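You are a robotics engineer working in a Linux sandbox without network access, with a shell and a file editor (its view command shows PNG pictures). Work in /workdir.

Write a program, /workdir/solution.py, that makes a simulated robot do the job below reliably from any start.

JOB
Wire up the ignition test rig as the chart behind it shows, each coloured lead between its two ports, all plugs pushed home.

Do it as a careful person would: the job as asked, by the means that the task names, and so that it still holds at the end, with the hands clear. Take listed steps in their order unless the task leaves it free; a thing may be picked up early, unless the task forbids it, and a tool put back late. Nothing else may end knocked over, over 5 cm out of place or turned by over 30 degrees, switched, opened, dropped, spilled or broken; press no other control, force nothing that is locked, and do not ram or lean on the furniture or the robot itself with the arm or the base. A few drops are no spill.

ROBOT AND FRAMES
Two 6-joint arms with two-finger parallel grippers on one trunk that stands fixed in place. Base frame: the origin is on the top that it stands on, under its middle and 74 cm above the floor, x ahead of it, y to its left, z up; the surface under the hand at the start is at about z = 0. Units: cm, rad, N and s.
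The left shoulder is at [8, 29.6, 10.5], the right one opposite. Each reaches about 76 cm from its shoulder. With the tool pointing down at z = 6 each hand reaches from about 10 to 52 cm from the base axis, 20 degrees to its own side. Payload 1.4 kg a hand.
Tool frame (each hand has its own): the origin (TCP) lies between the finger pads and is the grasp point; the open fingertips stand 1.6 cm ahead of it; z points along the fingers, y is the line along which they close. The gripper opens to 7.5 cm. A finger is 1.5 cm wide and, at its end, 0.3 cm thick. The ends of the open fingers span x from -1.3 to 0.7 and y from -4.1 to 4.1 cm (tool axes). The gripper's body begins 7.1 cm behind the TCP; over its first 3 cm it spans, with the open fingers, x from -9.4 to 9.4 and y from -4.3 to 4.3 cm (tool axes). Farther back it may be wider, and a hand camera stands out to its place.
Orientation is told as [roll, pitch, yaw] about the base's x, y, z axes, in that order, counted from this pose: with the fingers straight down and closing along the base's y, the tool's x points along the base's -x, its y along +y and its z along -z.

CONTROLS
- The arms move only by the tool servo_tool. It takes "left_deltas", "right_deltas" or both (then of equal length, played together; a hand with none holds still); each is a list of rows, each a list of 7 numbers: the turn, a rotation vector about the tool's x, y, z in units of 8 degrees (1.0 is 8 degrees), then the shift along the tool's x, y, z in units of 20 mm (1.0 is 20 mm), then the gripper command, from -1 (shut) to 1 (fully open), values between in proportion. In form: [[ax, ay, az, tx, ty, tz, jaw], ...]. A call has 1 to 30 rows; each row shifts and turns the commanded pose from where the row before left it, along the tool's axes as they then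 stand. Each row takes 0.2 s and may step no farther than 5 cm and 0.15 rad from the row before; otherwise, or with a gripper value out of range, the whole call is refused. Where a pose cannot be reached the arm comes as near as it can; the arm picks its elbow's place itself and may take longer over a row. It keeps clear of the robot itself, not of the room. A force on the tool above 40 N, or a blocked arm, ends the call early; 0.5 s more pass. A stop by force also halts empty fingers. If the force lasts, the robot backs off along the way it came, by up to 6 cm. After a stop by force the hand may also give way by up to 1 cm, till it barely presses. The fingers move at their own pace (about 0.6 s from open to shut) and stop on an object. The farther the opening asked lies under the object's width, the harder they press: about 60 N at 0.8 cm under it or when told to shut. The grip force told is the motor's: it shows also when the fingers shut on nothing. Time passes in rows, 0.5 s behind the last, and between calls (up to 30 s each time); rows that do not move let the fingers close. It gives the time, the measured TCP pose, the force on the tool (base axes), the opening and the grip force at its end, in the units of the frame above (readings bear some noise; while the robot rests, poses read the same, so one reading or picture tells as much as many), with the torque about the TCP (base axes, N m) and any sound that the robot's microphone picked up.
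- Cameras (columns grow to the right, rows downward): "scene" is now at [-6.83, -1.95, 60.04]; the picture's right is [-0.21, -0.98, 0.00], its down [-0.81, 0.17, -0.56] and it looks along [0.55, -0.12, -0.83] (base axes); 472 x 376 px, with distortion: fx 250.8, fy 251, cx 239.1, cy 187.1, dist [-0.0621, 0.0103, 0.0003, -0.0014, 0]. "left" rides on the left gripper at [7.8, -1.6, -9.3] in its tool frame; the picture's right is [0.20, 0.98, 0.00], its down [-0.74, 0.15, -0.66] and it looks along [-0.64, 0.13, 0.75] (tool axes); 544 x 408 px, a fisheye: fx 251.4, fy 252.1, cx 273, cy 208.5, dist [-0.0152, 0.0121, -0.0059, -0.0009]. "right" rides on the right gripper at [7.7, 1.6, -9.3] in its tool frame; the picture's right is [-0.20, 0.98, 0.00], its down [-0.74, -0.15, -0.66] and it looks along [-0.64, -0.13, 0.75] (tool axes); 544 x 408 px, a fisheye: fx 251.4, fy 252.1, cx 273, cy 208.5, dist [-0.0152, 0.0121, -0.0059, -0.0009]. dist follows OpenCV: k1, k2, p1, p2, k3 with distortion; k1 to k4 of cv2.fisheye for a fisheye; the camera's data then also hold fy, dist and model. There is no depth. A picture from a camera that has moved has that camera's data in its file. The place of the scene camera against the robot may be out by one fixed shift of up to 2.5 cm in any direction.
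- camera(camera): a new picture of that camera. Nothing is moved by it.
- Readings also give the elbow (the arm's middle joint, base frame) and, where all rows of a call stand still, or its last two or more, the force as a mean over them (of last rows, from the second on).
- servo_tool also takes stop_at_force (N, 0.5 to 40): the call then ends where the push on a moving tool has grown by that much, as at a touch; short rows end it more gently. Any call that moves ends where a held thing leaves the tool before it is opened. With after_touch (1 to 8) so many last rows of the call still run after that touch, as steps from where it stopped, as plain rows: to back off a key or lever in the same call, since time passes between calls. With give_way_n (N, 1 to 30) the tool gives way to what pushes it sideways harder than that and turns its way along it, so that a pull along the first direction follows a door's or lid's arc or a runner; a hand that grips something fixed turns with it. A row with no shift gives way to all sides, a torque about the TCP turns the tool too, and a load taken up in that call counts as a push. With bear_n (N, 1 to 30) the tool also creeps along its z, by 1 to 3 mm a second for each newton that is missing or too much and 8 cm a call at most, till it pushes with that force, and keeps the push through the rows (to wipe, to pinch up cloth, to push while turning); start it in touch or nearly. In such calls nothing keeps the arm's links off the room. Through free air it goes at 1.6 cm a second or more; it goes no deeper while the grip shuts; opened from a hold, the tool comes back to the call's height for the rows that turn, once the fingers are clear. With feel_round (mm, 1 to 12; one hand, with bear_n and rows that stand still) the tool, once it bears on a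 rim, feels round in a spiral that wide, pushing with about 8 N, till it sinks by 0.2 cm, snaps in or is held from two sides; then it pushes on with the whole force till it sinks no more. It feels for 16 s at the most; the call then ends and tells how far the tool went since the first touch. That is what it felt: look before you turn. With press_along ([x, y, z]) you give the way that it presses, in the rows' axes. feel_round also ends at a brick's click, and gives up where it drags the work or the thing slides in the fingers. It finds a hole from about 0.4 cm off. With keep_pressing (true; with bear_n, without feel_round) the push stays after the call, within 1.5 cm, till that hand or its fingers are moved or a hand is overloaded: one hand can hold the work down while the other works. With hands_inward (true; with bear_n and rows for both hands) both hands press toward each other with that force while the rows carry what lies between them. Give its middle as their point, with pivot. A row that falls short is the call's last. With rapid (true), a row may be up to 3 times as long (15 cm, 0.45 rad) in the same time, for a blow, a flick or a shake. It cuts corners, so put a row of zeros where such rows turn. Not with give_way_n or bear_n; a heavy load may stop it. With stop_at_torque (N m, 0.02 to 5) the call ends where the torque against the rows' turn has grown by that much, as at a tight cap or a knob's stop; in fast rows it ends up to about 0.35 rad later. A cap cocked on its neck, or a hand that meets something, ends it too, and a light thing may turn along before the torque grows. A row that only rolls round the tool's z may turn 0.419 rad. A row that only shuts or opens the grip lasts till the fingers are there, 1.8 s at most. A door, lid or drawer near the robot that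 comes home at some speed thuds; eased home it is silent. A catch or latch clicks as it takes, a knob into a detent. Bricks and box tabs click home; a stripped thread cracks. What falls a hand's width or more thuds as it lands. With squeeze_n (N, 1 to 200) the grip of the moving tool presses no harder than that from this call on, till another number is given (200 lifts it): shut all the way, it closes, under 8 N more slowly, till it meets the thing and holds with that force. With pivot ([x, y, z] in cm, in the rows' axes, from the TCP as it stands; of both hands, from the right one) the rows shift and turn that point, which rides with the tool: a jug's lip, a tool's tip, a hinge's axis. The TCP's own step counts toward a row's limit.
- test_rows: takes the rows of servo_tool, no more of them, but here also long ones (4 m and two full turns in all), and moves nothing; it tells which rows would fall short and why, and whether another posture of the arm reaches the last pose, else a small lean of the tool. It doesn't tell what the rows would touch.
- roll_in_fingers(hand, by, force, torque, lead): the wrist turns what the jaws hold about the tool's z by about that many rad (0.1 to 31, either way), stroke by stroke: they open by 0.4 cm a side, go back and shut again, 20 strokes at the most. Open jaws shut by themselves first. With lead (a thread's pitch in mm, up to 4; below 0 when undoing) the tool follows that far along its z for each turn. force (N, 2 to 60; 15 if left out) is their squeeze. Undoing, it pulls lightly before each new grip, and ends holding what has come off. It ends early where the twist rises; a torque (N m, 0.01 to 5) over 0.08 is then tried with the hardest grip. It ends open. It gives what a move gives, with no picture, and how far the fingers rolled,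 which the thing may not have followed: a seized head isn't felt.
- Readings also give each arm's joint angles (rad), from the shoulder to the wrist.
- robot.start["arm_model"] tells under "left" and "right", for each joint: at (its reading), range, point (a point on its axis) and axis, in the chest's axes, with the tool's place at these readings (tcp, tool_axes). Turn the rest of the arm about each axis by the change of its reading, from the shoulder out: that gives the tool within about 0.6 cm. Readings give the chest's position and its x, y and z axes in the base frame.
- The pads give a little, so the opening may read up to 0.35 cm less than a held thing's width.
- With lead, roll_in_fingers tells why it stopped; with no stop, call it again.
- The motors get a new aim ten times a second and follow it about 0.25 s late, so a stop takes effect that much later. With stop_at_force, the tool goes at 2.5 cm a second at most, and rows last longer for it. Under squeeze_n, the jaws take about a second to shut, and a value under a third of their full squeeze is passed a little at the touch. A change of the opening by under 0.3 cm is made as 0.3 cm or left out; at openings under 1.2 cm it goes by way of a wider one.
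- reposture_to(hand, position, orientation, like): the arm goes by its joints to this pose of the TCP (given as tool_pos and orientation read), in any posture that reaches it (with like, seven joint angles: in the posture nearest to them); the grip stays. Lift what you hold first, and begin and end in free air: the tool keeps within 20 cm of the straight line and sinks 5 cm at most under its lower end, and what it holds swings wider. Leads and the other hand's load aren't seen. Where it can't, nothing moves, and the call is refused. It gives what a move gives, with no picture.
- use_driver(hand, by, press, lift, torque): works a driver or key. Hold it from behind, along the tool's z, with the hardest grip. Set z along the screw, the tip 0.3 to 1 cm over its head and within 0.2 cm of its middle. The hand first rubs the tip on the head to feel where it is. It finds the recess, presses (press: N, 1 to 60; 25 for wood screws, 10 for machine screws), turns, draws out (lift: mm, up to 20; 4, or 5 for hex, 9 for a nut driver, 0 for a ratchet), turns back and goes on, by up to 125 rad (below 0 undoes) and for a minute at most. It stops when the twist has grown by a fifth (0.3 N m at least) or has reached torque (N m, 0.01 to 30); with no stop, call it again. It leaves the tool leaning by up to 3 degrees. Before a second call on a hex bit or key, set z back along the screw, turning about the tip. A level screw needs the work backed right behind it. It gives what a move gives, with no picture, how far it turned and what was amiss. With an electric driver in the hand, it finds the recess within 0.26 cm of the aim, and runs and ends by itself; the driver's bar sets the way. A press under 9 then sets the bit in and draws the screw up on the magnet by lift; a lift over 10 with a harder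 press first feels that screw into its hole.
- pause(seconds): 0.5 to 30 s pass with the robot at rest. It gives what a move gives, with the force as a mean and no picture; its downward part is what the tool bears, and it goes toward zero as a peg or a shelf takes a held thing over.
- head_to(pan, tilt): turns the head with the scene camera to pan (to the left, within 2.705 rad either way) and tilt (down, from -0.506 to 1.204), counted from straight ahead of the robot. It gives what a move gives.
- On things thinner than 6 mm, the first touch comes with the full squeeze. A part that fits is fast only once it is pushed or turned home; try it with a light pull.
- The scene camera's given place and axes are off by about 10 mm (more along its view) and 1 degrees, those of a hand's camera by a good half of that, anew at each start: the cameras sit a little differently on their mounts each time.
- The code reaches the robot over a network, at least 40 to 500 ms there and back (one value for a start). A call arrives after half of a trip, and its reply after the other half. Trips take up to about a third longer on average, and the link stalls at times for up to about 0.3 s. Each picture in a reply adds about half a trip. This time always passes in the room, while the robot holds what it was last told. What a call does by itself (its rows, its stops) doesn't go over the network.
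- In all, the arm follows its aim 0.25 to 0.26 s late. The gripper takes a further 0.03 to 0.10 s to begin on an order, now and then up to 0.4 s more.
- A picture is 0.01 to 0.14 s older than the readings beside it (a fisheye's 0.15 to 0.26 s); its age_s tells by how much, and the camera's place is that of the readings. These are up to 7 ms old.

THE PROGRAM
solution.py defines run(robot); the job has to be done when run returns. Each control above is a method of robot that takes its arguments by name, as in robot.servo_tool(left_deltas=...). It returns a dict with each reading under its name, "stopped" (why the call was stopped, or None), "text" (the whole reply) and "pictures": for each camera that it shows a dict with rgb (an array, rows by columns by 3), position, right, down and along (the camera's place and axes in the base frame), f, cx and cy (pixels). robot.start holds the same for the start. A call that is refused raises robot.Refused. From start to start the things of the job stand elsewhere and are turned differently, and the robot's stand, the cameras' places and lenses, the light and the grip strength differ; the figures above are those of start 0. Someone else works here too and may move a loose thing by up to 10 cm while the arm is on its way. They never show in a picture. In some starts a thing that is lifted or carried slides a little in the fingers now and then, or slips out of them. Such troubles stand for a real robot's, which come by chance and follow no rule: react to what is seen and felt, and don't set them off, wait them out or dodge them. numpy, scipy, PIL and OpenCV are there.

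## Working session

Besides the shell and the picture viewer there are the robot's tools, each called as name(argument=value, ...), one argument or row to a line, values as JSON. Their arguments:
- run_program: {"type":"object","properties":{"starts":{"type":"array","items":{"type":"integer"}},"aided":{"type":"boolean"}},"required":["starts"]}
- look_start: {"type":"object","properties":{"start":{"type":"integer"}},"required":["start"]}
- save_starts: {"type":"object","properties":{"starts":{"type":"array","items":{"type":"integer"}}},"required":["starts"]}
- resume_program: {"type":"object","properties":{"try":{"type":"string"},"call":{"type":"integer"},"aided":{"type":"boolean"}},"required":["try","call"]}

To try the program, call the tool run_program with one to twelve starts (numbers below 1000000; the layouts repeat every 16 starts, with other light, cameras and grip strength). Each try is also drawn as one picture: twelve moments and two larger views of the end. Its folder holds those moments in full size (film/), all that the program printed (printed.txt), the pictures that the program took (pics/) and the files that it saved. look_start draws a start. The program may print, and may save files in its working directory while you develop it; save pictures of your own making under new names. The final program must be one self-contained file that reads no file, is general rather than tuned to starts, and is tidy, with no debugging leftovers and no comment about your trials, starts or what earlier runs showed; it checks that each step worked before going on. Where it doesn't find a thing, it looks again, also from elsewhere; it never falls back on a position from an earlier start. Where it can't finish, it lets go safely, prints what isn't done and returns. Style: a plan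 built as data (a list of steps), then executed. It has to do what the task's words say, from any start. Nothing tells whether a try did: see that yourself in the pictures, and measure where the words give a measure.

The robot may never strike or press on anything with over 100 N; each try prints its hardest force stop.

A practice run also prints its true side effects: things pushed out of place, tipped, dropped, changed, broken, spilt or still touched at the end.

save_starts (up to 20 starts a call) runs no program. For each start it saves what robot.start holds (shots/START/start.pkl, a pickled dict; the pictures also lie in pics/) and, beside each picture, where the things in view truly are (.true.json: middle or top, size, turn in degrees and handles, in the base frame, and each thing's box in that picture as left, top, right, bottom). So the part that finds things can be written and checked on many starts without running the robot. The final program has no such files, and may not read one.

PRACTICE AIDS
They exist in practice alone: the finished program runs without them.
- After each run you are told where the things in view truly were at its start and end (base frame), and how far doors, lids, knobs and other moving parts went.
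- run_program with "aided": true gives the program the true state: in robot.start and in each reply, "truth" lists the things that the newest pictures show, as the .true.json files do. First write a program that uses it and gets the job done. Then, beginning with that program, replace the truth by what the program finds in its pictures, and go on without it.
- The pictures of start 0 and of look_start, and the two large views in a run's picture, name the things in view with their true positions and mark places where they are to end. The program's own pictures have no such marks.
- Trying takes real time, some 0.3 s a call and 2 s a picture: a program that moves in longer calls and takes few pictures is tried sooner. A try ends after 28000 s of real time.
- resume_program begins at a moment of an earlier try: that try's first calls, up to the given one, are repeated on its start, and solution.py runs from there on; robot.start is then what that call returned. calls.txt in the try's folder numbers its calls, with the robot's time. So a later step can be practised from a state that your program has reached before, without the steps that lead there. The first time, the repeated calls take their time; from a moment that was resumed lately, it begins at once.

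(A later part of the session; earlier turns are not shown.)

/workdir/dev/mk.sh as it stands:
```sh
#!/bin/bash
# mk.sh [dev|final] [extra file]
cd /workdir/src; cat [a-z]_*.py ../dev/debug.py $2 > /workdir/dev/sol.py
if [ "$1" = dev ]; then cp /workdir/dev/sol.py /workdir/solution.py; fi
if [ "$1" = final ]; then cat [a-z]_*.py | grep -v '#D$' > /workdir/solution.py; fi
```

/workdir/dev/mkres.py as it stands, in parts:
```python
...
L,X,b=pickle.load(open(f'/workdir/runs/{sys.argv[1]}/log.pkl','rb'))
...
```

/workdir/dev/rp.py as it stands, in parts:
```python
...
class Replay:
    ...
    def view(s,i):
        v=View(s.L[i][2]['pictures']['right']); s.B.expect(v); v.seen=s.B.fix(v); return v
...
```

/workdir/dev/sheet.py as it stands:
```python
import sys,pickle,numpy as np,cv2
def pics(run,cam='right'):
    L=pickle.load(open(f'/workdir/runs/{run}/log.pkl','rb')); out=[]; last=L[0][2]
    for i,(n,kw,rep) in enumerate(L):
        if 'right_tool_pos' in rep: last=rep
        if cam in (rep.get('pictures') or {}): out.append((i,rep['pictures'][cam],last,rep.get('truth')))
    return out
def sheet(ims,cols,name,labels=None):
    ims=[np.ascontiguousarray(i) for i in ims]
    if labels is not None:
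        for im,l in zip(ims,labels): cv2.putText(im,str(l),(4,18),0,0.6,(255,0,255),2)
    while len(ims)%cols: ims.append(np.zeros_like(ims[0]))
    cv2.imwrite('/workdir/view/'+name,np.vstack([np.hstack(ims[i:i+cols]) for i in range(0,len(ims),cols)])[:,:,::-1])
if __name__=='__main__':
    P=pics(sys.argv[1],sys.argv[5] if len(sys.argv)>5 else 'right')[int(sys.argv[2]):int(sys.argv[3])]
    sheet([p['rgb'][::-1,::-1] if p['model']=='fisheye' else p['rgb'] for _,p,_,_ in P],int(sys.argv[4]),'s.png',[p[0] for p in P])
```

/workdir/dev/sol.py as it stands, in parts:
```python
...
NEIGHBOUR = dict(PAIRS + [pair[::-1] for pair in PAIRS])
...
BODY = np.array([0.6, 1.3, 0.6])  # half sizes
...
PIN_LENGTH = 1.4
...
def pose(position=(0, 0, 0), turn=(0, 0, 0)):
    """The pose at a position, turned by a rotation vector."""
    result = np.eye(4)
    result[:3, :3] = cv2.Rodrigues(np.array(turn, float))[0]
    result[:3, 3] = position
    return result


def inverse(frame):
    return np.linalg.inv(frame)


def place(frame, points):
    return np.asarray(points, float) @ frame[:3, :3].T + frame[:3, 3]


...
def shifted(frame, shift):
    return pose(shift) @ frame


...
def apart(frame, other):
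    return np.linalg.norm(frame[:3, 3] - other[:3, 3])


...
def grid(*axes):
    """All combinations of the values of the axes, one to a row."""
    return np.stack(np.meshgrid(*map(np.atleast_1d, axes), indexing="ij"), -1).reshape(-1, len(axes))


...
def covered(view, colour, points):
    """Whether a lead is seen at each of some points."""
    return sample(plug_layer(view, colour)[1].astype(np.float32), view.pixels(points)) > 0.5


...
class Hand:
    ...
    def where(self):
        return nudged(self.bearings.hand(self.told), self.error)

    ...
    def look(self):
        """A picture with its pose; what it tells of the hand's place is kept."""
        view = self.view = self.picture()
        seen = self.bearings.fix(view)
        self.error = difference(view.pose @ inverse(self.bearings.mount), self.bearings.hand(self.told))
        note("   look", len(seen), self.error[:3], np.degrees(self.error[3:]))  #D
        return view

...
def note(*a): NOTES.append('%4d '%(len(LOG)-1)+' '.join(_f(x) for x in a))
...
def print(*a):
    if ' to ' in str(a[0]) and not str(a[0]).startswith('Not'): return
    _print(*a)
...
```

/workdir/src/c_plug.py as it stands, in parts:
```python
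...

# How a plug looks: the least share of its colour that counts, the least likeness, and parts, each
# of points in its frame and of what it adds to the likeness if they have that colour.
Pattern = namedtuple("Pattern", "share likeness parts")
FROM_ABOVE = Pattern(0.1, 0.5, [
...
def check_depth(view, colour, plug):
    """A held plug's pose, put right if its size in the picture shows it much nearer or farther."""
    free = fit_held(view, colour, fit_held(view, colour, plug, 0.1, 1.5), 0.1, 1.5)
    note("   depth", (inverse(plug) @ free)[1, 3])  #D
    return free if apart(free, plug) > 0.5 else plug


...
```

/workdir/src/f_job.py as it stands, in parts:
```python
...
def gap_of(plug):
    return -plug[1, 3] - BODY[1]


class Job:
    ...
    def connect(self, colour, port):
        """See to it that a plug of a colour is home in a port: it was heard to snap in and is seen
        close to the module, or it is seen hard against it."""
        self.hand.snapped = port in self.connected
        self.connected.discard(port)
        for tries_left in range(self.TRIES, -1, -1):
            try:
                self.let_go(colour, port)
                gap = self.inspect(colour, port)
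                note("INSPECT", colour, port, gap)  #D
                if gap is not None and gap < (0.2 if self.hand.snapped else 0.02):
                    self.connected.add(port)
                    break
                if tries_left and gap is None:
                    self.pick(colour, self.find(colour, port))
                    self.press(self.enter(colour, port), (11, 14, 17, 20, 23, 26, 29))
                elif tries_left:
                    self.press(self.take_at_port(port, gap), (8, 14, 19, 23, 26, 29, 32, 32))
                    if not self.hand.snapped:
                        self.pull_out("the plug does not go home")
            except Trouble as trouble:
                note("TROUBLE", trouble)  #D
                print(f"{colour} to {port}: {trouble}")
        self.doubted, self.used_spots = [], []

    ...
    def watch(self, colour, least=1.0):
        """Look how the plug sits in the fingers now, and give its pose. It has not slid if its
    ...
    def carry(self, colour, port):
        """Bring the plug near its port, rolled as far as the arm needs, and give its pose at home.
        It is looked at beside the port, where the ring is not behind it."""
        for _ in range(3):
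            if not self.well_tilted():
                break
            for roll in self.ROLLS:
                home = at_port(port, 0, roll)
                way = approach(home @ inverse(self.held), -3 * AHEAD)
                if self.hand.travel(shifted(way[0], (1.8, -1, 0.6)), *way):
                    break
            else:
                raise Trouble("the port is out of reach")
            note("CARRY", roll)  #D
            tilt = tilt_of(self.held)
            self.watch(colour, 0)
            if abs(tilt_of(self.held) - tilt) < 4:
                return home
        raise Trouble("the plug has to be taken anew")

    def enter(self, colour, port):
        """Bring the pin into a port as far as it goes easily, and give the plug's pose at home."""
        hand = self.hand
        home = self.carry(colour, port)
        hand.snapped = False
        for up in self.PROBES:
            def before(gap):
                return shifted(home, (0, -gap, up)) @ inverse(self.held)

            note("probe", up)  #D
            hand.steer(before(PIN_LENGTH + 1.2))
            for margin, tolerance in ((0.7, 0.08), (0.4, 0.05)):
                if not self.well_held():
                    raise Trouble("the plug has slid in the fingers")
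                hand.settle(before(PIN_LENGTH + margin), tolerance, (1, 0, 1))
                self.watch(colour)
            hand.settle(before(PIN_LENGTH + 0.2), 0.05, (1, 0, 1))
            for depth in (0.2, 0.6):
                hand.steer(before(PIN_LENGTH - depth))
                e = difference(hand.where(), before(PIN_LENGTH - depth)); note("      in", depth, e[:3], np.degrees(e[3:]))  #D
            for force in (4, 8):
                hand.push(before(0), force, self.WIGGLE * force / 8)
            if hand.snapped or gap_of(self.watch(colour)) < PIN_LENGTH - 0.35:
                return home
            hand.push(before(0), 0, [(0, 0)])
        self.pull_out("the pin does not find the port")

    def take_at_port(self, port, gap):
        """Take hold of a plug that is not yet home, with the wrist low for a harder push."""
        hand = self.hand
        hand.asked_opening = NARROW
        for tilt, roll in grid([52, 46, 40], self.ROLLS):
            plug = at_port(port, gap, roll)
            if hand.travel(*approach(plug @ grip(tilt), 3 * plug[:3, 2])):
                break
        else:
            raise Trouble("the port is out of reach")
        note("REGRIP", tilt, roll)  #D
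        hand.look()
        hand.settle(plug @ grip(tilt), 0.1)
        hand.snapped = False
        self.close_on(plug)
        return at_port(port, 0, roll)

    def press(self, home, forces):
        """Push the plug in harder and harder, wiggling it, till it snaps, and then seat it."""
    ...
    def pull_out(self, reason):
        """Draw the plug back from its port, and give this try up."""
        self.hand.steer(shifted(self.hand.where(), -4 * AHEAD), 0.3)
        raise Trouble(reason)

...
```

```bash
cd /workdir/dev; cat t1.py; python t1.py 028_start85 'range(411,421)' | cut -c1-260; python t1.py 028_start85 'range(429,436)' | cut -c1-260; awk '$1>=660 && $1<=860' ../runs/028_start85/notes.txt | grep -v "settle\|   look\|cand\|match\|moved" | cut -c1-170
```

```text
import sys
from rp import *
R=Replay(sys.argv[1])
for i in eval(sys.argv[2]):
    n,kw,rep=R.L[i]
    if n=='camera': print(i,'camera'); continue
    rows=kw.get('right_deltas')
    s=''
    if 'right_tool_pos' in rep:
        h=R.B.hand(told_pose(rep)); e=Rotation.from_matrix(h[:3,:3]@np.linalg.inv(stance(0,0,0,0)[:3,:3])).as_euler('xyz',degrees=True)
        s=f"{h[:3,3]} {e.round(0)} q={np.array(rep['right_joint angles'])[[0,1,3,4,5,6]]}"
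    t=[l for l in rep['text'].split('\n') if not any(l.startswith(k) for k in ('left_','right_','clock','chest','head'))]
    print(i,n,len(rows) if rows else '',{k:v for k,v in kw.items() if k!='right_deltas'},s,' | '.join(t)[:int(sys.argv[3]) if len(sys.argv)>3 else 200])
411 servo_tool 18 {} [-3.83 -3.94  5.93] [40.  1. -0.] q=[ 0.54 -0.17  2.38  0.27  1.42 -0.19] right joints allow a turn about the tool's z of: [2.269, -1.92]
412 servo_tool 19 {} [-3.83 -3.58  6.12] [41.  1. -0.] q=[ 0.54 -0.17  2.37  0.26  1.41 -0.19] right joints allow a turn about the tool's z of: [2.269, -1.92]
413 camera
414 servo_tool 4 {} [-3.75 -3.68  6.05] [41.  1. -0.] q=[ 0.54 -0.17  2.37  0.27  1.41 -0.19] right joints allow a turn about the tool's z of: [2.269, -1.92]
415 servo_tool 17 {} [-3.74 -3.83  6.07] [43.  0.  0.] q=[ 0.53 -0.2   2.42  0.2   1.4  -0.2 ] right joints allow a turn about the tool's z of: [2.269, -1.92] | stops so far: 1, the hardest at 40 N | stopped in row 7 (right hand): the force on the tool passed 
416 test_rows 18 {}  every row is in reach
417 servo_tool 9 {} [-3.7  -3.93  6.38] [44. -0.  0.] q=[ 0.53 -0.23  2.44  0.19  1.4  -0.2 ] right joints allow a turn about the tool's z of: [2.269, -1.92] | stops so far: 2, the hardest at 45 N | stopped in row 2 (right hand): the force on the tool passed i
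418 servo_tool 5 {} [-3.7  -3.93  6.32] [44. -0.  0.] q=[ 0.53 -0.22  2.44  0.19  1.4  -0.2 ] right joints allow a turn about the tool's z of: [2.269, -1.92] | stops so far: 2, the hardest at 45 N
419 servo_tool 4 {} [-3.76 -3.98  8.25] [44.  0.  0.] q=[ 0.53 -0.26  2.38  0.28  1.4  -0.2 ] right joints allow a turn about the tool's z of: [2.269, -1.92] | stops so far: 2, the hardest at 45 N
420 servo_tool 3 {} [-3.76 -5.92  8.53] [44.  0.  0.] q=[ 0.51 -0.34  2.42  0.33  1.39 -0.21] right joints allow a turn about the tool's z of: [2.443, -1.92] | stops so far: 2, the hardest at 45 N
429 servo_tool 5 {} [-3.85 -3.46  4.98] [52.  0. -0.] q=[ 0.52 -0.24  2.6  -0.09  1.37 -0.17] right joints allow a turn about the tool's z of: [2.269, -1.92] | stops so far: 2, the hardest at 45 N
430 servo_tool 19 {} [-3.76 -3.26  5.13] [52.  0.  0.] q=[ 0.52 -0.23  2.59 -0.09  1.36 -0.17] right joints allow a turn about the tool's z of: [2.269, -1.92] | stops so far: 2, the hardest at 45 N
431 servo_tool 19 {} [-3.95 -2.98  5.21] [52.  0.  0.] q=[ 0.52 -0.22  2.58 -0.09  1.36 -0.17] right joints allow a turn about the tool's z of: [2.269, -1.92] | stops so far: 2, the hardest at 45 N
432 servo_tool 19 {} [-3.94 -2.68  5.29] [52.  0.  0.] q=[ 0.53 -0.21  2.57 -0.09  1.37 -0.17] right joints allow a turn about the tool's z of: [2.269, -1.92] | stops so far: 2, the hardest at 45 N
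433 servo_tool 18 {} [-3.93 -2.41  5.36] [52.  1.  0.] q=[ 0.53 -0.2   2.55 -0.08  1.36 -0.17] right joints allow a turn about the tool's z of: [2.269, -1.92] | heard: snap | stops so far: 2, the hardest at 45 N
434 servo_tool 18 {} [-3.93 -2.68  5.09] [51.  1.  0.] q=[ 0.53 -0.2   2.54 -0.05  1.37 -0.17] right joints allow a turn about the tool's z of: [2.269, -1.92] | stops so far: 3, the hardest at 45 N | stopped in row 3 (right hand): the force on the tool passed 
435 servo_tool 3 {} [-3.92 -2.71  5.03] [52.  0.  0.] q=[ 0.53 -0.21  2.56 -0.08  1.37 -0.17] right joints allow a turn about the tool's z of: [2.269, -1.92] | stops so far: 3, the hardest at 45 N
 660 PICK red [-12.23 -4.46] -0.22 grip [40  0  0]
 661    plug [-12.28 -4.35 0.60] [-0.00 -0.00 -0.26] truth [-12.47 -4.77 0.60] -44.00 90
 664       touch 4 0.19 stopped in row 9 (
 666 closed 1.10
 668 DRAWN -3.00
 670 CARRY 0
 671    depth 0.03
 671    plug [-13.89 -5.13 4.91] [-0.72 -0.22 -0.47] truth [-14.04 -5.45 4.80] -46.00 91
 671 probe 0
 672    held 41.81 -0.36 -0.46
 674    plug [-16.14 -3.50 4.16] [-0.09 -0.04 -0.10] truth [-16.28 -3.72 4.10] -45.00 92
 674    held 41.81 -0.36 -0.46
 676    plug [-16.00 -3.07 4.20] [-0.05 -0.05 0.13] truth [-16.13 -3.30 4.10] -45.00 92
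 683       in 0.20 [0.02 -0.05 -0.06] [-0.18 -0.00 -0.10]
 684       in 0.60 [0.02 -0.36 -0.03] [-0.87 -0.00 -0.10]
 685    push 4 False [-0.05 -0.94 0.01] [0.94 -0.45 -0.76] 1.10 [-2.20 -2.20 -3.40]
 686    push 8 False [-0.04 -0.52 0.09] [1.23 -0.66 -0.84] 1.10 [-1.10 1.90 -5.80]
 687    plug [-16.05 -1.93 4.15] [1.07 -0.69 -0.56] truth [-16.18 -2.24 4.10] -46.00 93
 688    push 11 False [-0.07 -0.45 0.01] [0.73 -0.54 -0.74] 1.10 [-3.00 -1.10 -4.90]
 689    push 14 False [-0.01 -0.30 0.01] [0.91 -0.54 -0.57] 1.10 [-7.30 -6.40 -3.60]
 690    push 17 False [-0.02 -0.12 0.06] [0.75 -0.55 -0.34] 1.10 [-8.30 -5.60 -2.80]
 691    push 20 False [-0.04 0.02 0.13] [0.41 -0.80 -0.46] 1.10 [-9.60 -5.70 -1.50]
 692    push 23 False [-0.05 0.11 0.15] [0.13 -0.93 -0.28] 1.10 [-16.80 -15.00 1.30]
 693    push 26 False [-0.01 0.17 0.22] [0.36 -0.72 -0.21] 1.10 [-15.00 -13.50 -2.20]
 694    push 29 False [-0.00 0.16 0.21] [0.13 -0.56 -0.11] 1.10 [-16.10 -13.50 1.20]
 695    push 0 False [0.01 -0.24 -0.15] [-0.56 -0.65 -0.12] 1.10 [-3.50 -5.70 2.90]
 701    plug [-15.94 -1.60 4.22] [-0.07 -1.82 0.15] truth [-16.11 -1.75 4.20] -44.00 91
 701 INSPECT red BATTERY PLUS 0.30
 703 REGRIP 52 0
 707 closed 1.12
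 708    push 8 False [-0.08 -0.22 0.08] [1.02 -0.53 -0.54] 1.10 [-5.90 -3.90 0.30]
 709    push 14 False [-0.04 -0.11 0.15] [0.80 -0.77 -0.46] 1.10 [-11.00 -8.30 2.00]
 710    push 19 False [-0.04 -0.05 0.20] [0.70 -0.85 -0.26] 1.10 [-18.80 -15.10 5.50]
 711    push 23 False [-0.02 0.01 0.25] [0.70 -0.64 -0.28] 1.10 [-17.50 -15.60 3.70]
 712    push 26 False [-0.02 0.05 0.27] [0.52 -0.65 -0.39] 1.10 [-20.30 -17.00 7.40]
 713 STOP ['stopped in row 5 (right hand): the force on the tool passed its limit at 46 N (the readings are from after the stop); the commanded pose is now the measured o
 714    push 0 False [-0.17 -0.35 0.01] [0.50 -0.05 -0.19] 1.10 [4.40 5.30 -2.70]
 715 TROUBLE the plug does not go home
 717 LAY -14.00 -8.50 40.00
 720       touch 4 0.20 stopped in row 8 (
 726    LAG [-0.16 -0.12 -0.15] [-1.57 0.68 0.64]
 727 INSPECT red BATTERY PLUS None
 727 ORDER white green
 730    plug [25.52 -1.29 4.21] [-0.50 0.37 0.27] truth [25.40 -2.10 4.20] -44.00 90
 730 INSPECT white COIL SPARK -0.01
 732    LAG [0.04 0.05 0.28] [-1.59 0.31 0.77]
 733    plug [14.51 -1.28 4.21] [-0.40 -0.56 -0.19] truth [14.37 -1.95 4.20] -45.00 90
 733 INSPECT white TESTER PLUG -0.02
 736    plug [3.79 -1.25 4.19] [-0.93 -1.85 -0.45] truth [3.62 -1.80 4.20] -45.00 90
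 736 INSPECT green UNIT COIL -0.05
 739    plug [29.53 -1.20 4.16] [-0.35 -0.10 -0.30] truth [29.36 -2.16 4.20] -45.00 90
 739 INSPECT green COIL UNIT -0.10
 739 ORDER red yellow
 741    LAG [-0.31 -0.35 -0.17] [-1.44 0.38 0.78]
 742    plug [-27.00 -1.29 4.22] [-0.30 -0.21 -0.93] truth [-27.13 -1.45 4.20] -46.00 90
 742 INSPECT red KEY BATT -0.01
 745 INSPECT red BATTERY PLUS None
 751 PICK red [-13.26 -6.99] -2.40 grip [40  0  0]
 752    plug [-13.32 -6.83 0.60] [-0.00 -0.00 -2.78] truth [-13.50 -7.30 0.60] -47.00 90
 754       touch 4 0.18 stopped in row 9 (
 756 closed 1.10
 758 DRAWN -3.00
 760 CARRY 0
 761    depth -0.12
 761    plug [-14.25 -5.13 4.98] [-0.35 0.62 -0.87] truth [-14.39 -5.52 4.90] -46.00 91
 761 probe 0
 762    held 41.09 -0.34 -0.39
 764    plug [-16.10 -3.40 4.19] [-0.04 0.02 0.22] truth [-16.28 -3.72 4.10] -45.00 91
 764    held 41.09 -0.34 -0.39
 769    plug [-16.06 -3.12 4.18] [0.11 0.19 0.08] truth [-16.20 -3.51 4.10] -45.00 91
 773       in 0.20 [0.07 -0.07 -0.00] [-0.09 -0.12 -0.07]
 774       in 0.60 [0.01 -0.11 -0.04] [-0.32 -0.16 0.01]
 775    push 4 False [-0.04 -0.83 0.01] [0.98 0.27 -0.53] 1.10 [-2.10 -1.70 -2.40]
 776    push 8 False [0.00 -0.46 0.08] [1.55 0.18 -0.83] 1.10 [-0.10 2.20 -5.70]
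 777    plug [-16.04 -1.89 4.14] [1.32 0.17 -0.61] truth [-16.18 -2.24 4.10] -46.00 92
 778    push 11 False [-0.01 -0.38 -0.02] [1.03 0.75 -0.67] 1.10 [-1.90 -0.20 -7.80]
 779    push 14 False [-0.01 -0.22 0.02] [0.91 0.33 -0.89] 1.10 [-4.60 -1.80 -4.40]
 780    push 17 False [0.00 -0.09 0.07] [0.63 0.29 -0.76] 1.10 [-9.60 -9.40 -3.50]
 781    push 20 False [0.00 0.08 0.10] [0.75 0.25 -0.56] 1.10 [-10.40 -8.10 -4.60]
 782    push 23 False [-0.01 0.20 0.12] [0.52 0.25 -0.74] 1.10 [-12.60 -10.70 -3.30]
 783    push 26 False [0.02 0.27 0.15] [0.42 0.16 -0.41] 1.10 [-15.50 -12.80 1.00]
 784    push 29 False [0.00 0.27 0.16] [0.13 0.33 -0.55] 1.10 [-16.90 -14.30 0.70]
 785    push 0 False [-0.06 -0.19 -0.15] [-0.27 0.55 -0.19] 1.10 [-0.50 -1.70 3.70]
 791    plug [-15.95 -1.58 4.22] [-0.16 -1.25 -0.31] truth [-16.11 -1.75 4.20] -45.00 91
 791 INSPECT red BATTERY PLUS 0.28
 793 REGRIP 52 0
 797 closed 1.12
 798    push 8 False [-0.06 -0.22 0.10] [1.05 0.52 -0.58] 1.10 [-3.10 -0.70 -2.10]
 799    push 14 False [-0.04 -0.18 0.15] [1.00 0.28 -0.50] 1.10 [-12.70 -10.60 5.00]
 800    push 19 False [-0.08 -0.06 0.25] [0.76 0.28 -0.73] 1.10 [-12.90 -9.70 2.90]
 801    push 23 False [-0.05 0.03 0.31] [0.54 0.27 -0.50] 1.10 [-17.00 -16.20 2.10]
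 802 STOP ['stopped in row 6 (right hand): the force on the tool passed its limit at 45 N (the readings are from after the stop); the commanded pose is now the measured o
 803    push 0 False [-0.11 -0.42 0.05] [0.89 0.52 -0.07] 1.10 [7.20 9.30 -7.60]
 804 TROUBLE the plug does not go home
 806 LAY -16.00 -7.00 40.00
 809    LAG [-0.29 -0.35 0.00] [-1.65 0.50 0.66]
 809       touch 4 0.17 stopped in row 8 (
 816 INSPECT red BATTERY PLUS None
 822 PICK red [-13.82 -5.54] 5.22 grip [40  0  0]
 823    plug [-13.88 -5.44 0.60] [-0.00 -0.00 4.90] truth [-14.04 -5.88 0.60] -39.00 90
 825       touch 4 0.31 stopped in row 10 
 827 closed 1.12
 829 DRAWN -3.00
 831 CARRY 0
 832    depth -0.12
 832    plug [-14.09 -5.06 4.97] [-0.19 0.66 -0.50] truth [-14.25 -5.52 4.90] -46.00 91
 832 probe 0
 833    held 41.63 -0.19 -0.33
 835    plug [-16.01 -3.45 4.13] [-0.01 -0.36 -0.12] truth [-16.14 -3.87 4.10] -45.00 91
 835    held 41.63 -0.19 -0.33
 839    plug [-16.09 -3.16 4.17] [0.01 0.10 -0.01] truth [-16.20 -3.51 4.10] -45.00 91
 841       in 0.20 [0.04 -0.01 0.00] [-0.04 -0.12 0.18]
 842       in 0.60 [-0.05 -0.16 -0.02] [-0.38 -0.21 0.28]
 843    push 4 False [-0.02 -0.81 0.03] [1.02 0.06 -0.87] 1.10 [-1.00 1.20 -2.20]
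 844    push 8 False [-0.00 -0.45 0.07] [1.31 0.23 -0.95] 1.10 [0.20 2.70 -5.60]
 845    plug [-16.05 -1.87 4.14] [1.11 0.17 -0.72] truth [-16.18 -2.24 4.10] -46.00 92
 846    push 11 False [-0.07 -0.38 -0.02] [0.76 0.56 -0.94] 1.10 [-4.40 -2.30 -6.00]
 847    push 14 False [-0.05 -0.23 0.00] [0.65 0.27 -0.81] 1.10 [-5.70 -1.10 -4.90]
 848    push 17 False [-0.04 -0.06 0.05] [0.66 0.31 -0.77] 1.10 [-8.30 -7.50 -7.40]
 849    push 20 True [-0.05 0.35 0.12] [1.18 0.26 -0.69] 1.10 [-6.60 -4.00 -11.20]
 850    push 23 True [0.01 0.42 0.15] [0.39 0.39 -0.41] 1.10 [-12.30 -11.50 -3.80]
 851    push 0 True [-0.09 0.05 -0.17] [-0.41 0.18 -0.09] 1.10 [-1.40 -3.00 3.10]
 857    plug [-15.99 -1.33 4.22] [-0.20 -1.49 -0.53] truth [-16.17 -1.53 4.20] -45.00 91
 857 INSPECT red BATTERY PLUS 0.03
 860    plug [-31.01 -1.20 4.21] [-0.50 35.44 -0.16] truth [-31.16 -1.33 4.20] -45.00 90
 860 INSPECT yellow KEY OUT -0.10
```

```bash
cd /workdir/dev; cat t3.py; OMP_NUM_THREADS=1 python t3.py 028_start85:687,701,777,791,845,413
```

```text
import sys
from rp import *
ims=[];lab=[]
for a in sys.argv[1:]:
    run,ids=a.split(':'); R=Replay(run)
    for i in map(int,ids.split(',')):
        while R.L[i][0]!='camera': i+=1
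        v=R.view(i); ims.append(show(v)[::-1,::-1][60:,20:-20].copy()); lab.append(run.split('start')[1]+':%d'%i)
sheet(ims,min(3,len(ims)),'s.png',lab)
```

View /workdir/view/s.png

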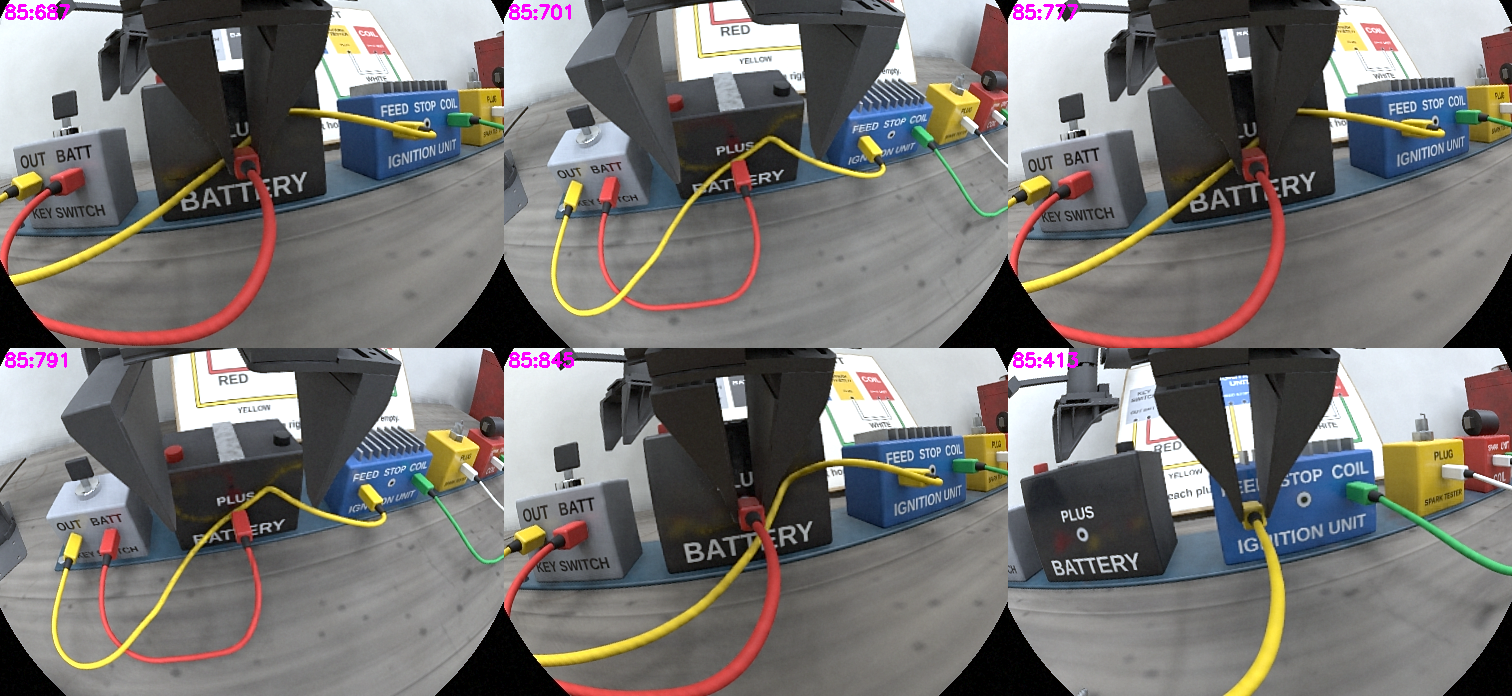

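```bash
cd /workdir/dev; OMP_NUM_THREADS=1 python t3.py 028_start85:655,671,674,745,761,764,816,832,835
```

```text
(no output)
```

View /workdir/view/s.png

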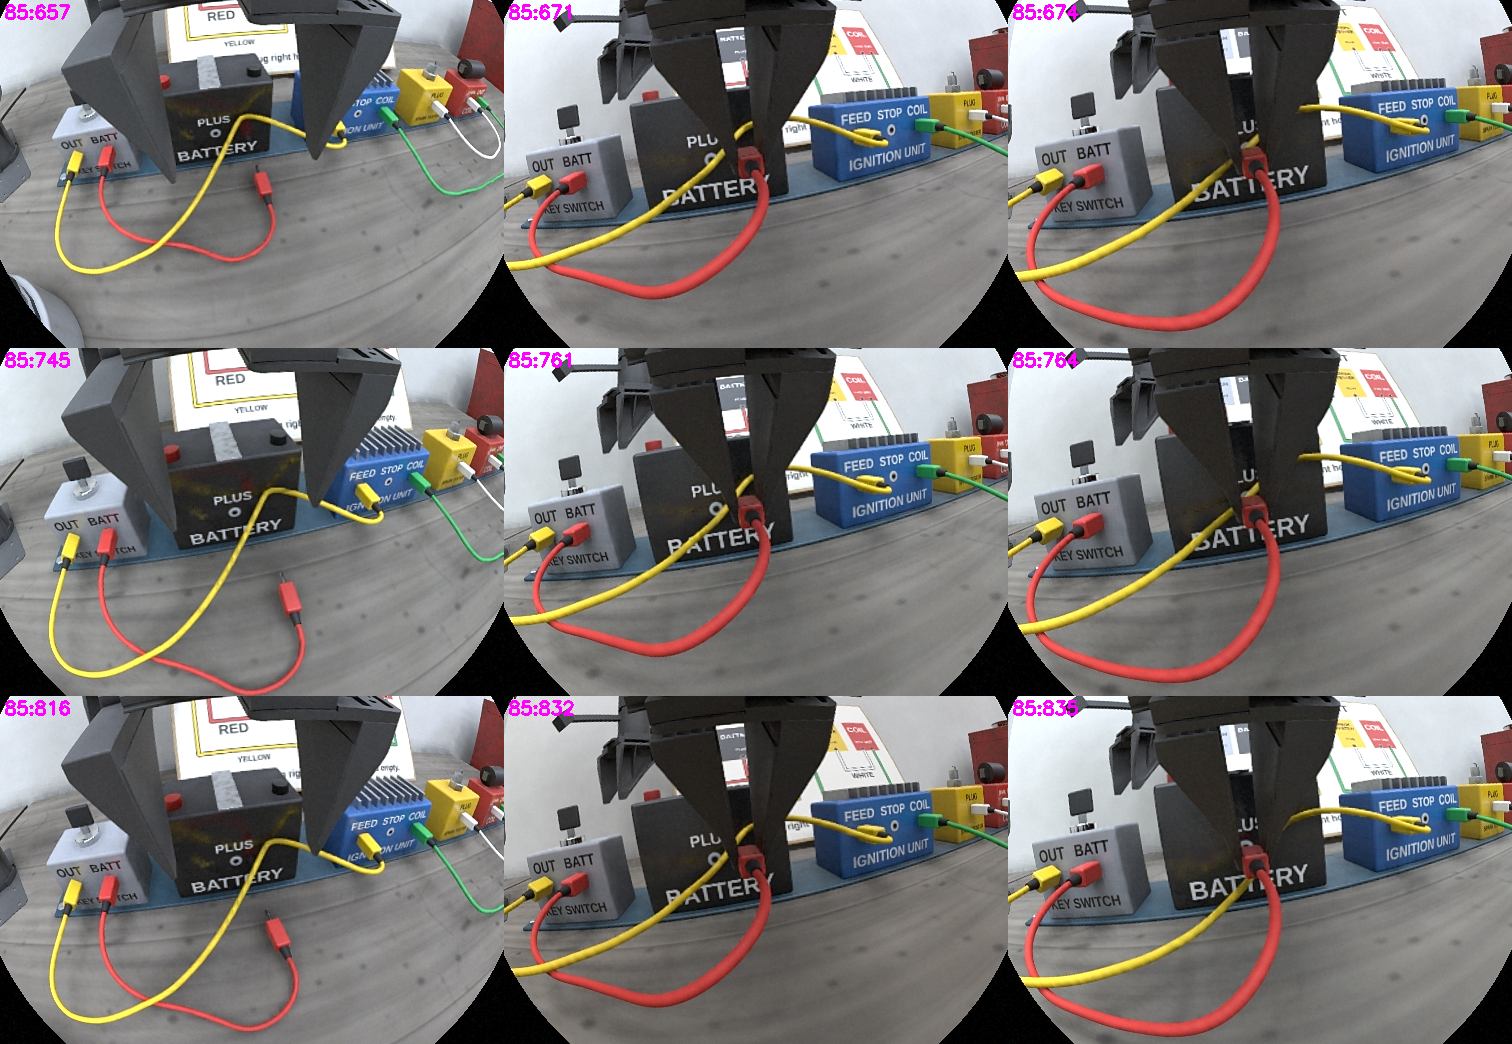

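```bash
cd /workdir/runs; grep -l "at 328 N" */notes.txt */printed.txt 2>/dev/null; grep -h "passed its limit" 0*/notes.txt | sed 's/.*limit at \([0-9]*\) N.*/\1/' | sort -n | tr '\n' ' '; for f in $(grep -l "at 328 N" */notes.txt); do n=$(grep "at 328 N" $f | awk '{print $1}'); awk -v n=$n '$1>=n-32 && $1<=n+2' $f | grep -v "settle\|   look\|cand\|match\|moved" | cut -c1-170; done
```

```text
019_start2/notes.txt
40 40 40 40 40 40 40 40 40 40 42 42 44 44 45 45 45 45 46 47 50 51 58 328  547    push 23 False [0.29 0.23 0.06] [-0.85 -0.09 -0.58] 1.10 [-15.90 -12.40 1.60]
 548    push 26 False [0.31 0.27 0.05] [-0.72 -0.60 -0.57] 1.10 [-20.40 -16.30 6.50]
 549    push 29 False [0.38 0.35 0.11] [-1.00 -0.28 -0.61] 1.10 [-20.20 -15.60 6.30]
 550    push 0 False [0.00 -0.20 -0.25] [-1.10 -0.15 0.31] 1.10 [-3.20 -2.30 6.90]
 556    plug [-27.01 -1.42 4.21] [0.18 -12.12 -1.02] truth [-26.88 0.01 4.20] -45.00 90
 556 INSPECT red KEY BATT 0.12
 558 REGRIP 52 0
 562 closed 1.18
 563    push 8 False [0.20 -0.06 0.09] [0.33 -1.08 0.55] 1.18 [-3.20 -2.40 0.60]
 564    push 14 False [0.26 0.03 0.22] [-0.17 -1.25 0.67] 1.18 [-5.80 -4.60 -1.20]
 565    push 19 False [0.32 0.13 0.24] [-0.10 -1.26 0.39] 1.15 [-11.60 -11.10 0.20]
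 566    push 23 False [0.41 0.24 0.28] [-0.59 -1.09 0.56] 1.15 [-18.30 -17.10 5.50]
 567 STOP ['stopped in row 6 (right hand): the force on the tool passed its limit at 42 N (the readings are from after the stop); the commanded pose is now the measured o
 567 TROUBLE the arm was stopped
 573    plug [-27.00 -1.45 4.22] [0.35 -7.10 -0.39] truth [-26.88 0.01 4.20] -45.00 90
 573 INSPECT red KEY BATT 0.15
 575 REGRIP 52 0
 579 STOP ['stopped in row 1 (right hand): the force on the tool passed its limit at 328 N (the readings are from after the stop); the commanded pose is now the measured 
 579 TROUBLE the arm was stopped
```

```bash
cd /workdir/dev; cat mkres.py; cat > y21.py <<'E'
import glob
from multiprocessing import Pool
from rp import *
def share(v,plug,colour):
    gap=grid(np.arange(-1.3,1.31,.1),BODY[1]+.2,np.arange(-1.3,1.31,.1))
    return covered(v,colour,place(plug,gap)).mean()
def one(d):
    run=d.split('/')[-1]; R=Replay(run); out=[]
    for i,colour,plug,held in R.X:
        if colour in('red','white') and R.L[i][0]=='camera' and abs(plug[2,3]-4.2)<.4 and -2.4<plug[1,3] and R.L[i-1][2].get('right_opening',9)<2:
            out.append((run,i,colour,round(plug[0,3]),round(share(R.view(i),plug,NEIGHBOUR[colour]),3)))
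    return out
with Pool(2) as P: O=sum(P.map(one,sorted(glob.glob('/workdir/runs/02[02578]*')+glob.glob('/workdir/runs/019_start2')),1),[])
print(len(O)); print([o for o in O if o[4]>0.003])
E
OMP_NUM_THREADS=1 python y21.py
```

```text
# mkres.py RUN 'connected list' 'plan expr' -> x6.py (resume with the learnt state embedded)
import sys,pickle,base64,zlib
L,X,b=pickle.load(open(f'/workdir/runs/{sys.argv[1]}/log.pkl','rb'))
st={k:L[0][2][k] for k in('arm_model','chest position')}
blob=base64.b64encode(zlib.compress(pickle.dumps((st,b)))).decode()
open('x6.py','w').write(f'''
import base64,zlib
def _restore(job):
    st,b=_pk.loads(zlib.decompress(base64.b64decode("{blob}")))
    B=job.bearings=Bearings(Kinematics(st),np.eye(4),b['told_mount']); B.values=b['values']; B.mount=b['mount']; B.marks=[Mark(*m) for m in b['marks']]
    job.robot.start=job.robot.pause(seconds=0.5); LOG[0][2].update(st)
    job.connected|=set({sys.argv[2]})
    job.hand=Hand(job.robot,B,job.connected)
def _drag(job,colour,port):
    job.inspect(colour,port)
    try: job.drag_clear(job.find(colour,port),'forced')
    except Trouble as t: note('TROUBLE',t)
def make_plan(): return [(_restore,)]+{sys.argv[3]}
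''')
218
[('019_start2', 542, 'red', -27, np.float64(0.121)), ('020_start4', 549, 'red', -16, np.float64(0.007)), ('022_start30', 312, 'red', -16, np.float64(0.033)), ('025_start26', 352, 'red', -16, np.float64(0.008)), ('025_start31', 323, 'red', -16, np.float64(0.007)), ('027_start40', 366, 'red', -16, np.float64(0.004)), ('027_start69', 548, 'red', -16, np.float64(0.248)), ('028_start101', 666, 'red', -16, np.float64(0.248)), ('028_start133', 492, 'red', -16, np.float64(0.007)), ('028_start85', 687, 'red', -16, np.float64(0.078)), ('028_start85', 777, 'red', -16, np.float64(0.069)), ('028_start85', 845, 'red', -16, np.float64(0.03))]
```

```bash
cd /workdir/src; python - <<'E'
def sub(f,a,b):
    s=open(f).read(); assert s.count(a)==1,(f,a,s.count(a)); open(f,'w').write(s.replace(a,b))
sub('c_plug.py','apart(free, plug) > 0.5 else','apart(free, plug) > 0.8 else')
sub('c_plug.py','''

# How a plug looks:''','''

def pinches(view, plug, colour):
    """Whether a lead of a colour runs past the front of a plug in a port. The white one cannot be
    told from the labels there."""
    span = np.arange(-1.3, 1.4, 0.1)
    front = place(plug, grid(span, BODY[1] + 0.2, span))
    return colour != "white" and covered(view, colour, front).mean() > 0.02


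# How a plug looks:''')
sub('f_job.py','''                    self.press(self.enter(colour, port), (11, 14, 17, 20, 23, 26, 29))
''','''                    home = self.enter(colour, port)
                    self.press(home, (11, 14, 17, 20, 23, 26, 29))
                    if not self.hand.snapped and pinches(self.hand.look(), home, NEIGHBOUR[colour]):
                        self.pull_out("another lead is pinched")
''')
sub('f_job.py','''            if hand.snapped or gap_of(self.watch(colour)) < PIN_LENGTH - 0.35:
                return home
''','''            if hand.snapped or gap_of(self.watch(colour)) < PIN_LENGTH - 0.35:
                return home
            self.learn_from_touch()
''')
sub('f_job.py','''    def take_at_port(self''','''    def learn_from_touch(self):
        """A pin that met the module early is farther along the camera's sight than it seemed."""
        hand = self.hand.where()
        plug = hand @ self.held
        sight = plug[:3, 3] - self.hand.view.pose[:3, 3]
        early = max(gap_of(plug) - PIN_LENGTH + 0.1, 0)
        note("   early", early)  #D
        self.held = inverse(hand) @ shifted(plug, early * sight / sight[1])

    def take_at_port(self''')
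sub('f_job.py','''        It is looked at beside the port, where the ring is not behind it."""
''','''        It is looked at beside the port, where the ring is not behind it. Every other time it comes
        from close above, which gets it over a lead that hangs before the port."""
        aside = (1.8, 0.6, 2.5) if len(self.used_spots) % 2 else (1.8, -1, 0.6)
''')
sub('f_job.py','shifted(way[0], (1.8, -1, 0.6))','shifted(way[0], aside)')
E
cd ../dev; python mkres.py 028_start85 "['COIL SPARK','TESTER PLUG','UNIT COIL','COIL UNIT','KEY OUT','UNIT FEED','KEY BATT']" "[(Job.connect,'red','BATTERY PLUS'),(Job.withdraw,)]"; ./mk.sh dev ../dev/x6.py; awk '$1>=715 && $1<=746' ../runs/028_start85/notes.txt | grep INSPECT;  sed -n '735,750p' ../runs/028_start85/calls.txt | cut -c1-140; python t1.py 028_start85 'range(740,748)' | cut -c1-100
```

```text
 727 INSPECT red BATTERY PLUS None
 730 INSPECT white COIL SPARK -0.01
 733 INSPECT white TESTER PLUG -0.02
 736 INSPECT green UNIT COIL -0.05
 739 INSPECT green COIL UNIT -0.10
 742 INSPECT red KEY BATT -0.01
 745 INSPECT red BATTERY PLUS None
735 1022.1 s servo_tool
736 1022.1 s camera
737 1022.5 s test_rows
738 1025.2 s servo_tool
739 1025.3 s camera
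740 1025.6 s test_rows
741 1030.2 s servo_tool
742 1030.3 s camera
743 1030.6 s test_rows
744 1032.8 s servo_tool
745 1032.9 s camera
746 1033.1 s test_rows
747 1034.9 s servo_tool
748 1035.0 s camera
749 1037.1 s servo_tool
750 1037.3 s test_rows
740 test_rows 29 {}  every row is in reach
741 servo_tool 20 {} [-27.01  -5.54  11.18] [11.  1. -1.] q=[1.28 0.26 1.58 1.13 1.68 0.49] right jo
742 camera
743 test_rows 8 {}  every row is in reach
744 servo_tool 8 {} [-16.01  -5.76  11.01] [11.  0. -1.] q=[0.98 0.11 1.76 1.09 1.62 0.19] right joi
745 camera
746 test_rows 5 {}  every row is in reach
747 servo_tool 6 {} [-15.11  -9.67  11.9 ] [ 6.  0. -1.] q=[0.96 0.04 1.81 1.2  1.61 0.18] right joi
```

```bash
cd /workdir/dev; python mkres.py 028_start85 "['COIL SPARK','TESTER PLUG','UNIT COIL','COIL UNIT','KEY OUT','UNIT FEED','KEY BATT']" "[(lambda job: job.used_spots.append((99,99,0)),),(Job.connect,'red','BATTERY PLUS'),(Job.withdraw,)]"; ./mk.sh dev ../dev/x6.py; python -c "import sol"
```

```text
(no output)
```

resume_program(
  try="028_start85",
  call=744,
  aided=true,
)

```text
start 85: the program ran to its end; ended at 1110 s after 51 calls; force stops 4, the hardest at 46 N; side effects: none; picture: runs/029_start85/film.png
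truly, at the start (base frame, cm): red lead middle [10.3, -9.5, 0.3]; red plug middle [10.2, 0.2, 0.6], turned -55.0 degrees; red plug middle [20.1, -12.1, 0.6], turned -53.0 degrees; yellow lead middle [14.8, -17.8, 0.3]; yellow plug middle [21.2, -2.2, 0.6], turned -78.0 degrees; yellow plug middle [27.3, -30.2, 0.6], turned -84.0 degrees; green lead middle [40.4, -39.1, 0.2]; green plug middle [32.4, -23.3, 0.6], turned -33.0 degrees; green plug middle [56.8, -39.0, 0.6], turned -33.0 degrees; white lead middle [40.1, -33.0, 0.3]; white plug middle [40.4, -23.0, 0.6], turned -55.0 degrees; white plug middle [49.5, -36.2, 0.6], turned -55.0 degrees
truly, at the end (base frame, cm): red lead middle [16.9, -2.0, 2.9]; red plug middle [17.9, 6.7, 4.2], turned -46.0 degrees; red plug middle [25.7, -1.1, 4.2], turned -45.0 degrees; yellow lead middle [19.9, -2.2, 3.7]; yellow plug middle [15.1, 9.5, 4.2], turned -45.0 degrees; yellow plug middle [34.4, -9.8, 4.2], turned -45.0 degrees; green lead middle [42.7, -31.6, 1.8]; green plug middle [39.7, -15.1, 4.2], turned -45.0 degrees; green plug middle [57.9, -33.3, 4.2], turned -45.0 degrees; white lead middle [46.3, -31.6, 3.4]; white plug middle [47.3, -22.7, 4.2], turned -45.0 degrees; white plug middle [55.1, -30.5, 4.2], turned -44.0 degrees
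All leads are connected.
calls 52 pics 8 clock 1110.0 real 90 troubles 0
```

```bash
cd /workdir/dev; grep -v "settle\|   look\|cand\|match\|moved" ../runs/029_start85/notes.txt | cut -c1-150; OMP_NUM_THREADS=1 python t3.py 029_start85:$(grep "   plug" ../runs/029_start85/notes.txt | awk '{print $1}' | tail -6 | paste -sd,)
```

```text
   4 INSPECT red BATTERY PLUS None
  10 PICK red [-13.25 -7.00] -3.16 grip [40  0  0]
  11    plug [-13.29 -6.83 0.60] [-0.00 -0.00 -3.33] truth [-13.50 -7.30 0.60] -47.00 90
  13       touch 4 0.24 stopped in row 9 (
  15 closed 1.10
  17 DRAWN -3.00
  19 CARRY 0
  20    depth -0.14
  20    plug [-14.28 -3.77 6.69] [-1.73 -0.07 0.52] truth [-14.44 -4.17 6.60] -45.00 89
  20 probe 0
  21    held 41.41 -0.29 -0.40
  23    plug [-15.94 -3.41 4.14] [-0.17 0.10 -0.16] truth [-16.06 -3.80 4.10] -45.00 91
  23    held 41.41 -0.29 -0.40
  27    plug [-16.00 -3.09 4.21] [0.04 0.13 -0.19] truth [-16.13 -3.44 4.20] -46.00 91
  32       in 0.20 [0.10 -0.10 -0.04] [0.09 -0.08 -0.18]
  33       in 0.60 [-0.00 -0.15 -0.01] [-0.31 0.26 -0.05]
  34    push 4 False [0.01 -0.78 0.03] [0.10 -0.12 0.01] 1.10 [-2.20 -0.20 -0.50]
  35    push 8 False [-0.00 -0.33 0.12] [0.50 0.13 -0.22] 1.10 [-0.80 1.30 -2.90]
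  36    plug [-16.02 -1.76 4.17] [0.28 -0.01 -0.04] truth [-16.18 -2.10 4.20] -45.00 91
  37    push 11 False [0.01 -0.28 0.05] [-0.42 -0.06 0.18] 1.10 [-5.20 -3.30 0.30]
  38    push 14 False [-0.00 -0.13 0.06] [-0.42 -0.06 0.18] 1.10 [-9.60 -8.80 0.10]
  39    push 17 True [-0.00 0.29 0.11] [0.10 0.03 0.14] 1.10 [-8.90 -6.70 -2.50]
  40    push 20 True [0.00 0.39 0.17] [-0.70 0.15 -0.04] 1.10 [-14.00 -11.40 -0.50]
  41    push 0 True [0.03 0.07 -0.11] [-1.38 0.14 0.54] 1.10 [-3.10 -2.50 7.90]
  47    plug [-15.97 -1.31 4.23] [0.05 -0.88 0.01] truth [-16.17 -1.53 4.20] -45.00 90
  47 INSPECT red BATTERY PLUS 0.01
```

View /workdir/view/s.png

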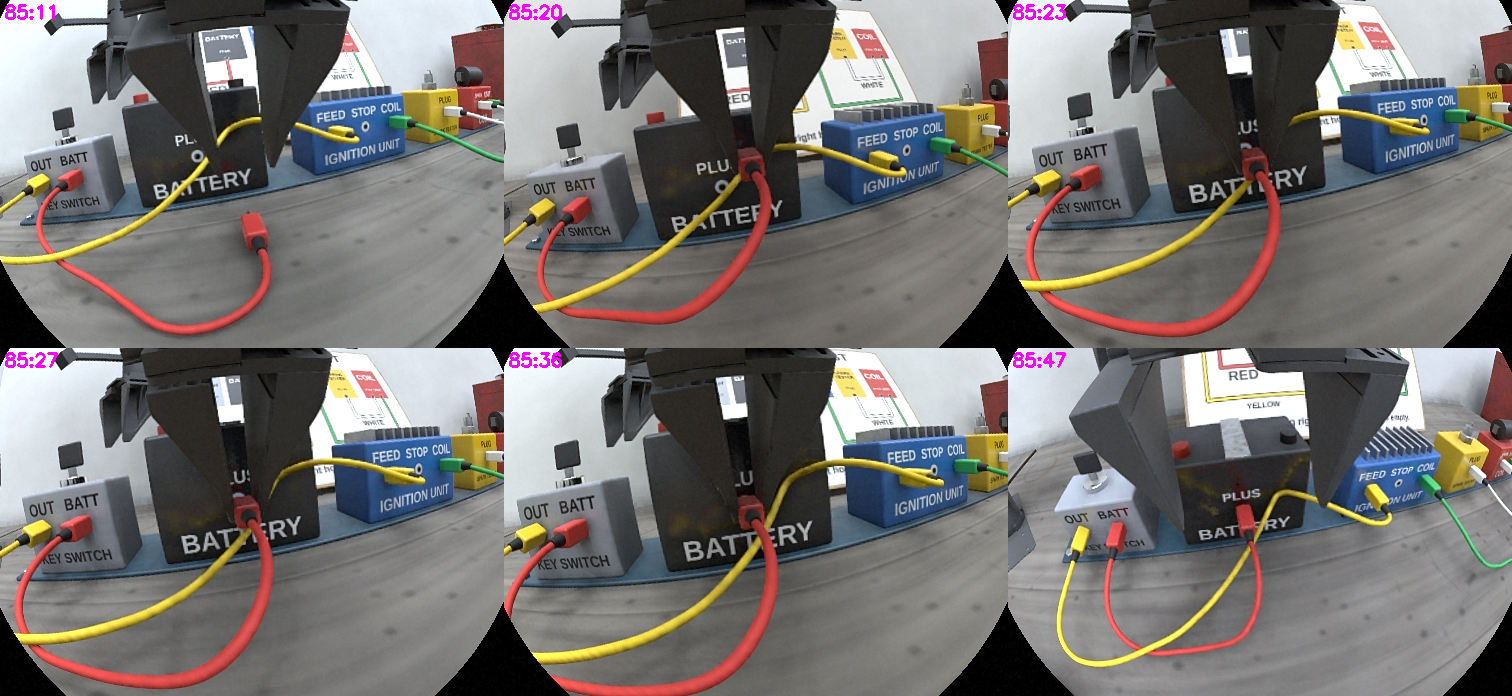

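```bash
cd /workdir/dev; python mkres.py 028_start85 "['COIL SPARK','TESTER PLUG','UNIT COIL','COIL UNIT','KEY OUT','UNIT FEED','KEY BATT']" "[(Job.connect,'red','BATTERY PLUS'),(Job.withdraw,)]"; ./mk.sh dev ../dev/x6.py; python -c "import sol"
```

```text
(no output)
```

resume_program(
  try="028_start85",
  call=744,
  aided=true,
)

```text
start 85: the program ran to its end; ended at 1260 s after 159 calls; force stops 0; side effects: none; picture: runs/030_start85/film.png
truly, at the start (base frame, cm): red lead middle [10.3, -9.5, 0.3]; red plug middle [10.2, 0.2, 0.6], turned -55.0 degrees; red plug middle [20.1, -12.1, 0.6], turned -53.0 degrees; yellow lead middle [14.8, -17.8, 0.3]; yellow plug middle [21.2, -2.2, 0.6], turned -78.0 degrees; yellow plug middle [27.3, -30.2, 0.6], turned -84.0 degrees; green lead middle [40.4, -39.1, 0.2]; green plug middle [32.4, -23.3, 0.6], turned -33.0 degrees; green plug middle [56.8, -39.0, 0.6], turned -33.0 degrees; white lead middle [40.1, -33.0, 0.3]; white plug middle [40.4, -23.0, 0.6], turned -55.0 degrees; white plug middle [49.5, -36.2, 0.6], turned -55.0 degrees
truly, at the end (base frame, cm): red lead middle [14.6, -3.7, 1.6]; red plug middle [17.9, 6.6, 4.2], turned -46.0 degrees; red plug middle [21.7, -6.9, 0.6], turned -47.0 degrees; yellow lead middle [19.9, -2.3, 3.4]; yellow plug middle [15.1, 9.5, 4.2], turned -45.0 degrees; yellow plug middle [34.3, -9.8, 4.2], turned -45.0 degrees; green lead middle [42.7, -31.6, 1.8]; green plug middle [39.7, -15.1, 4.2], turned -45.0 degrees; green plug middle [57.9, -33.3, 4.2], turned -45.0 degrees; white lead middle [46.3, -31.6, 3.4]; white plug middle [47.3, -22.7, 4.2], turned -45.0 degrees; white plug middle [55.1, -30.5, 4.2], turned -44.0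 degrees
Not connected: red to BATTERY PLUS
calls 160 pics 28 clock 1260.4 real 291 troubles 4
```

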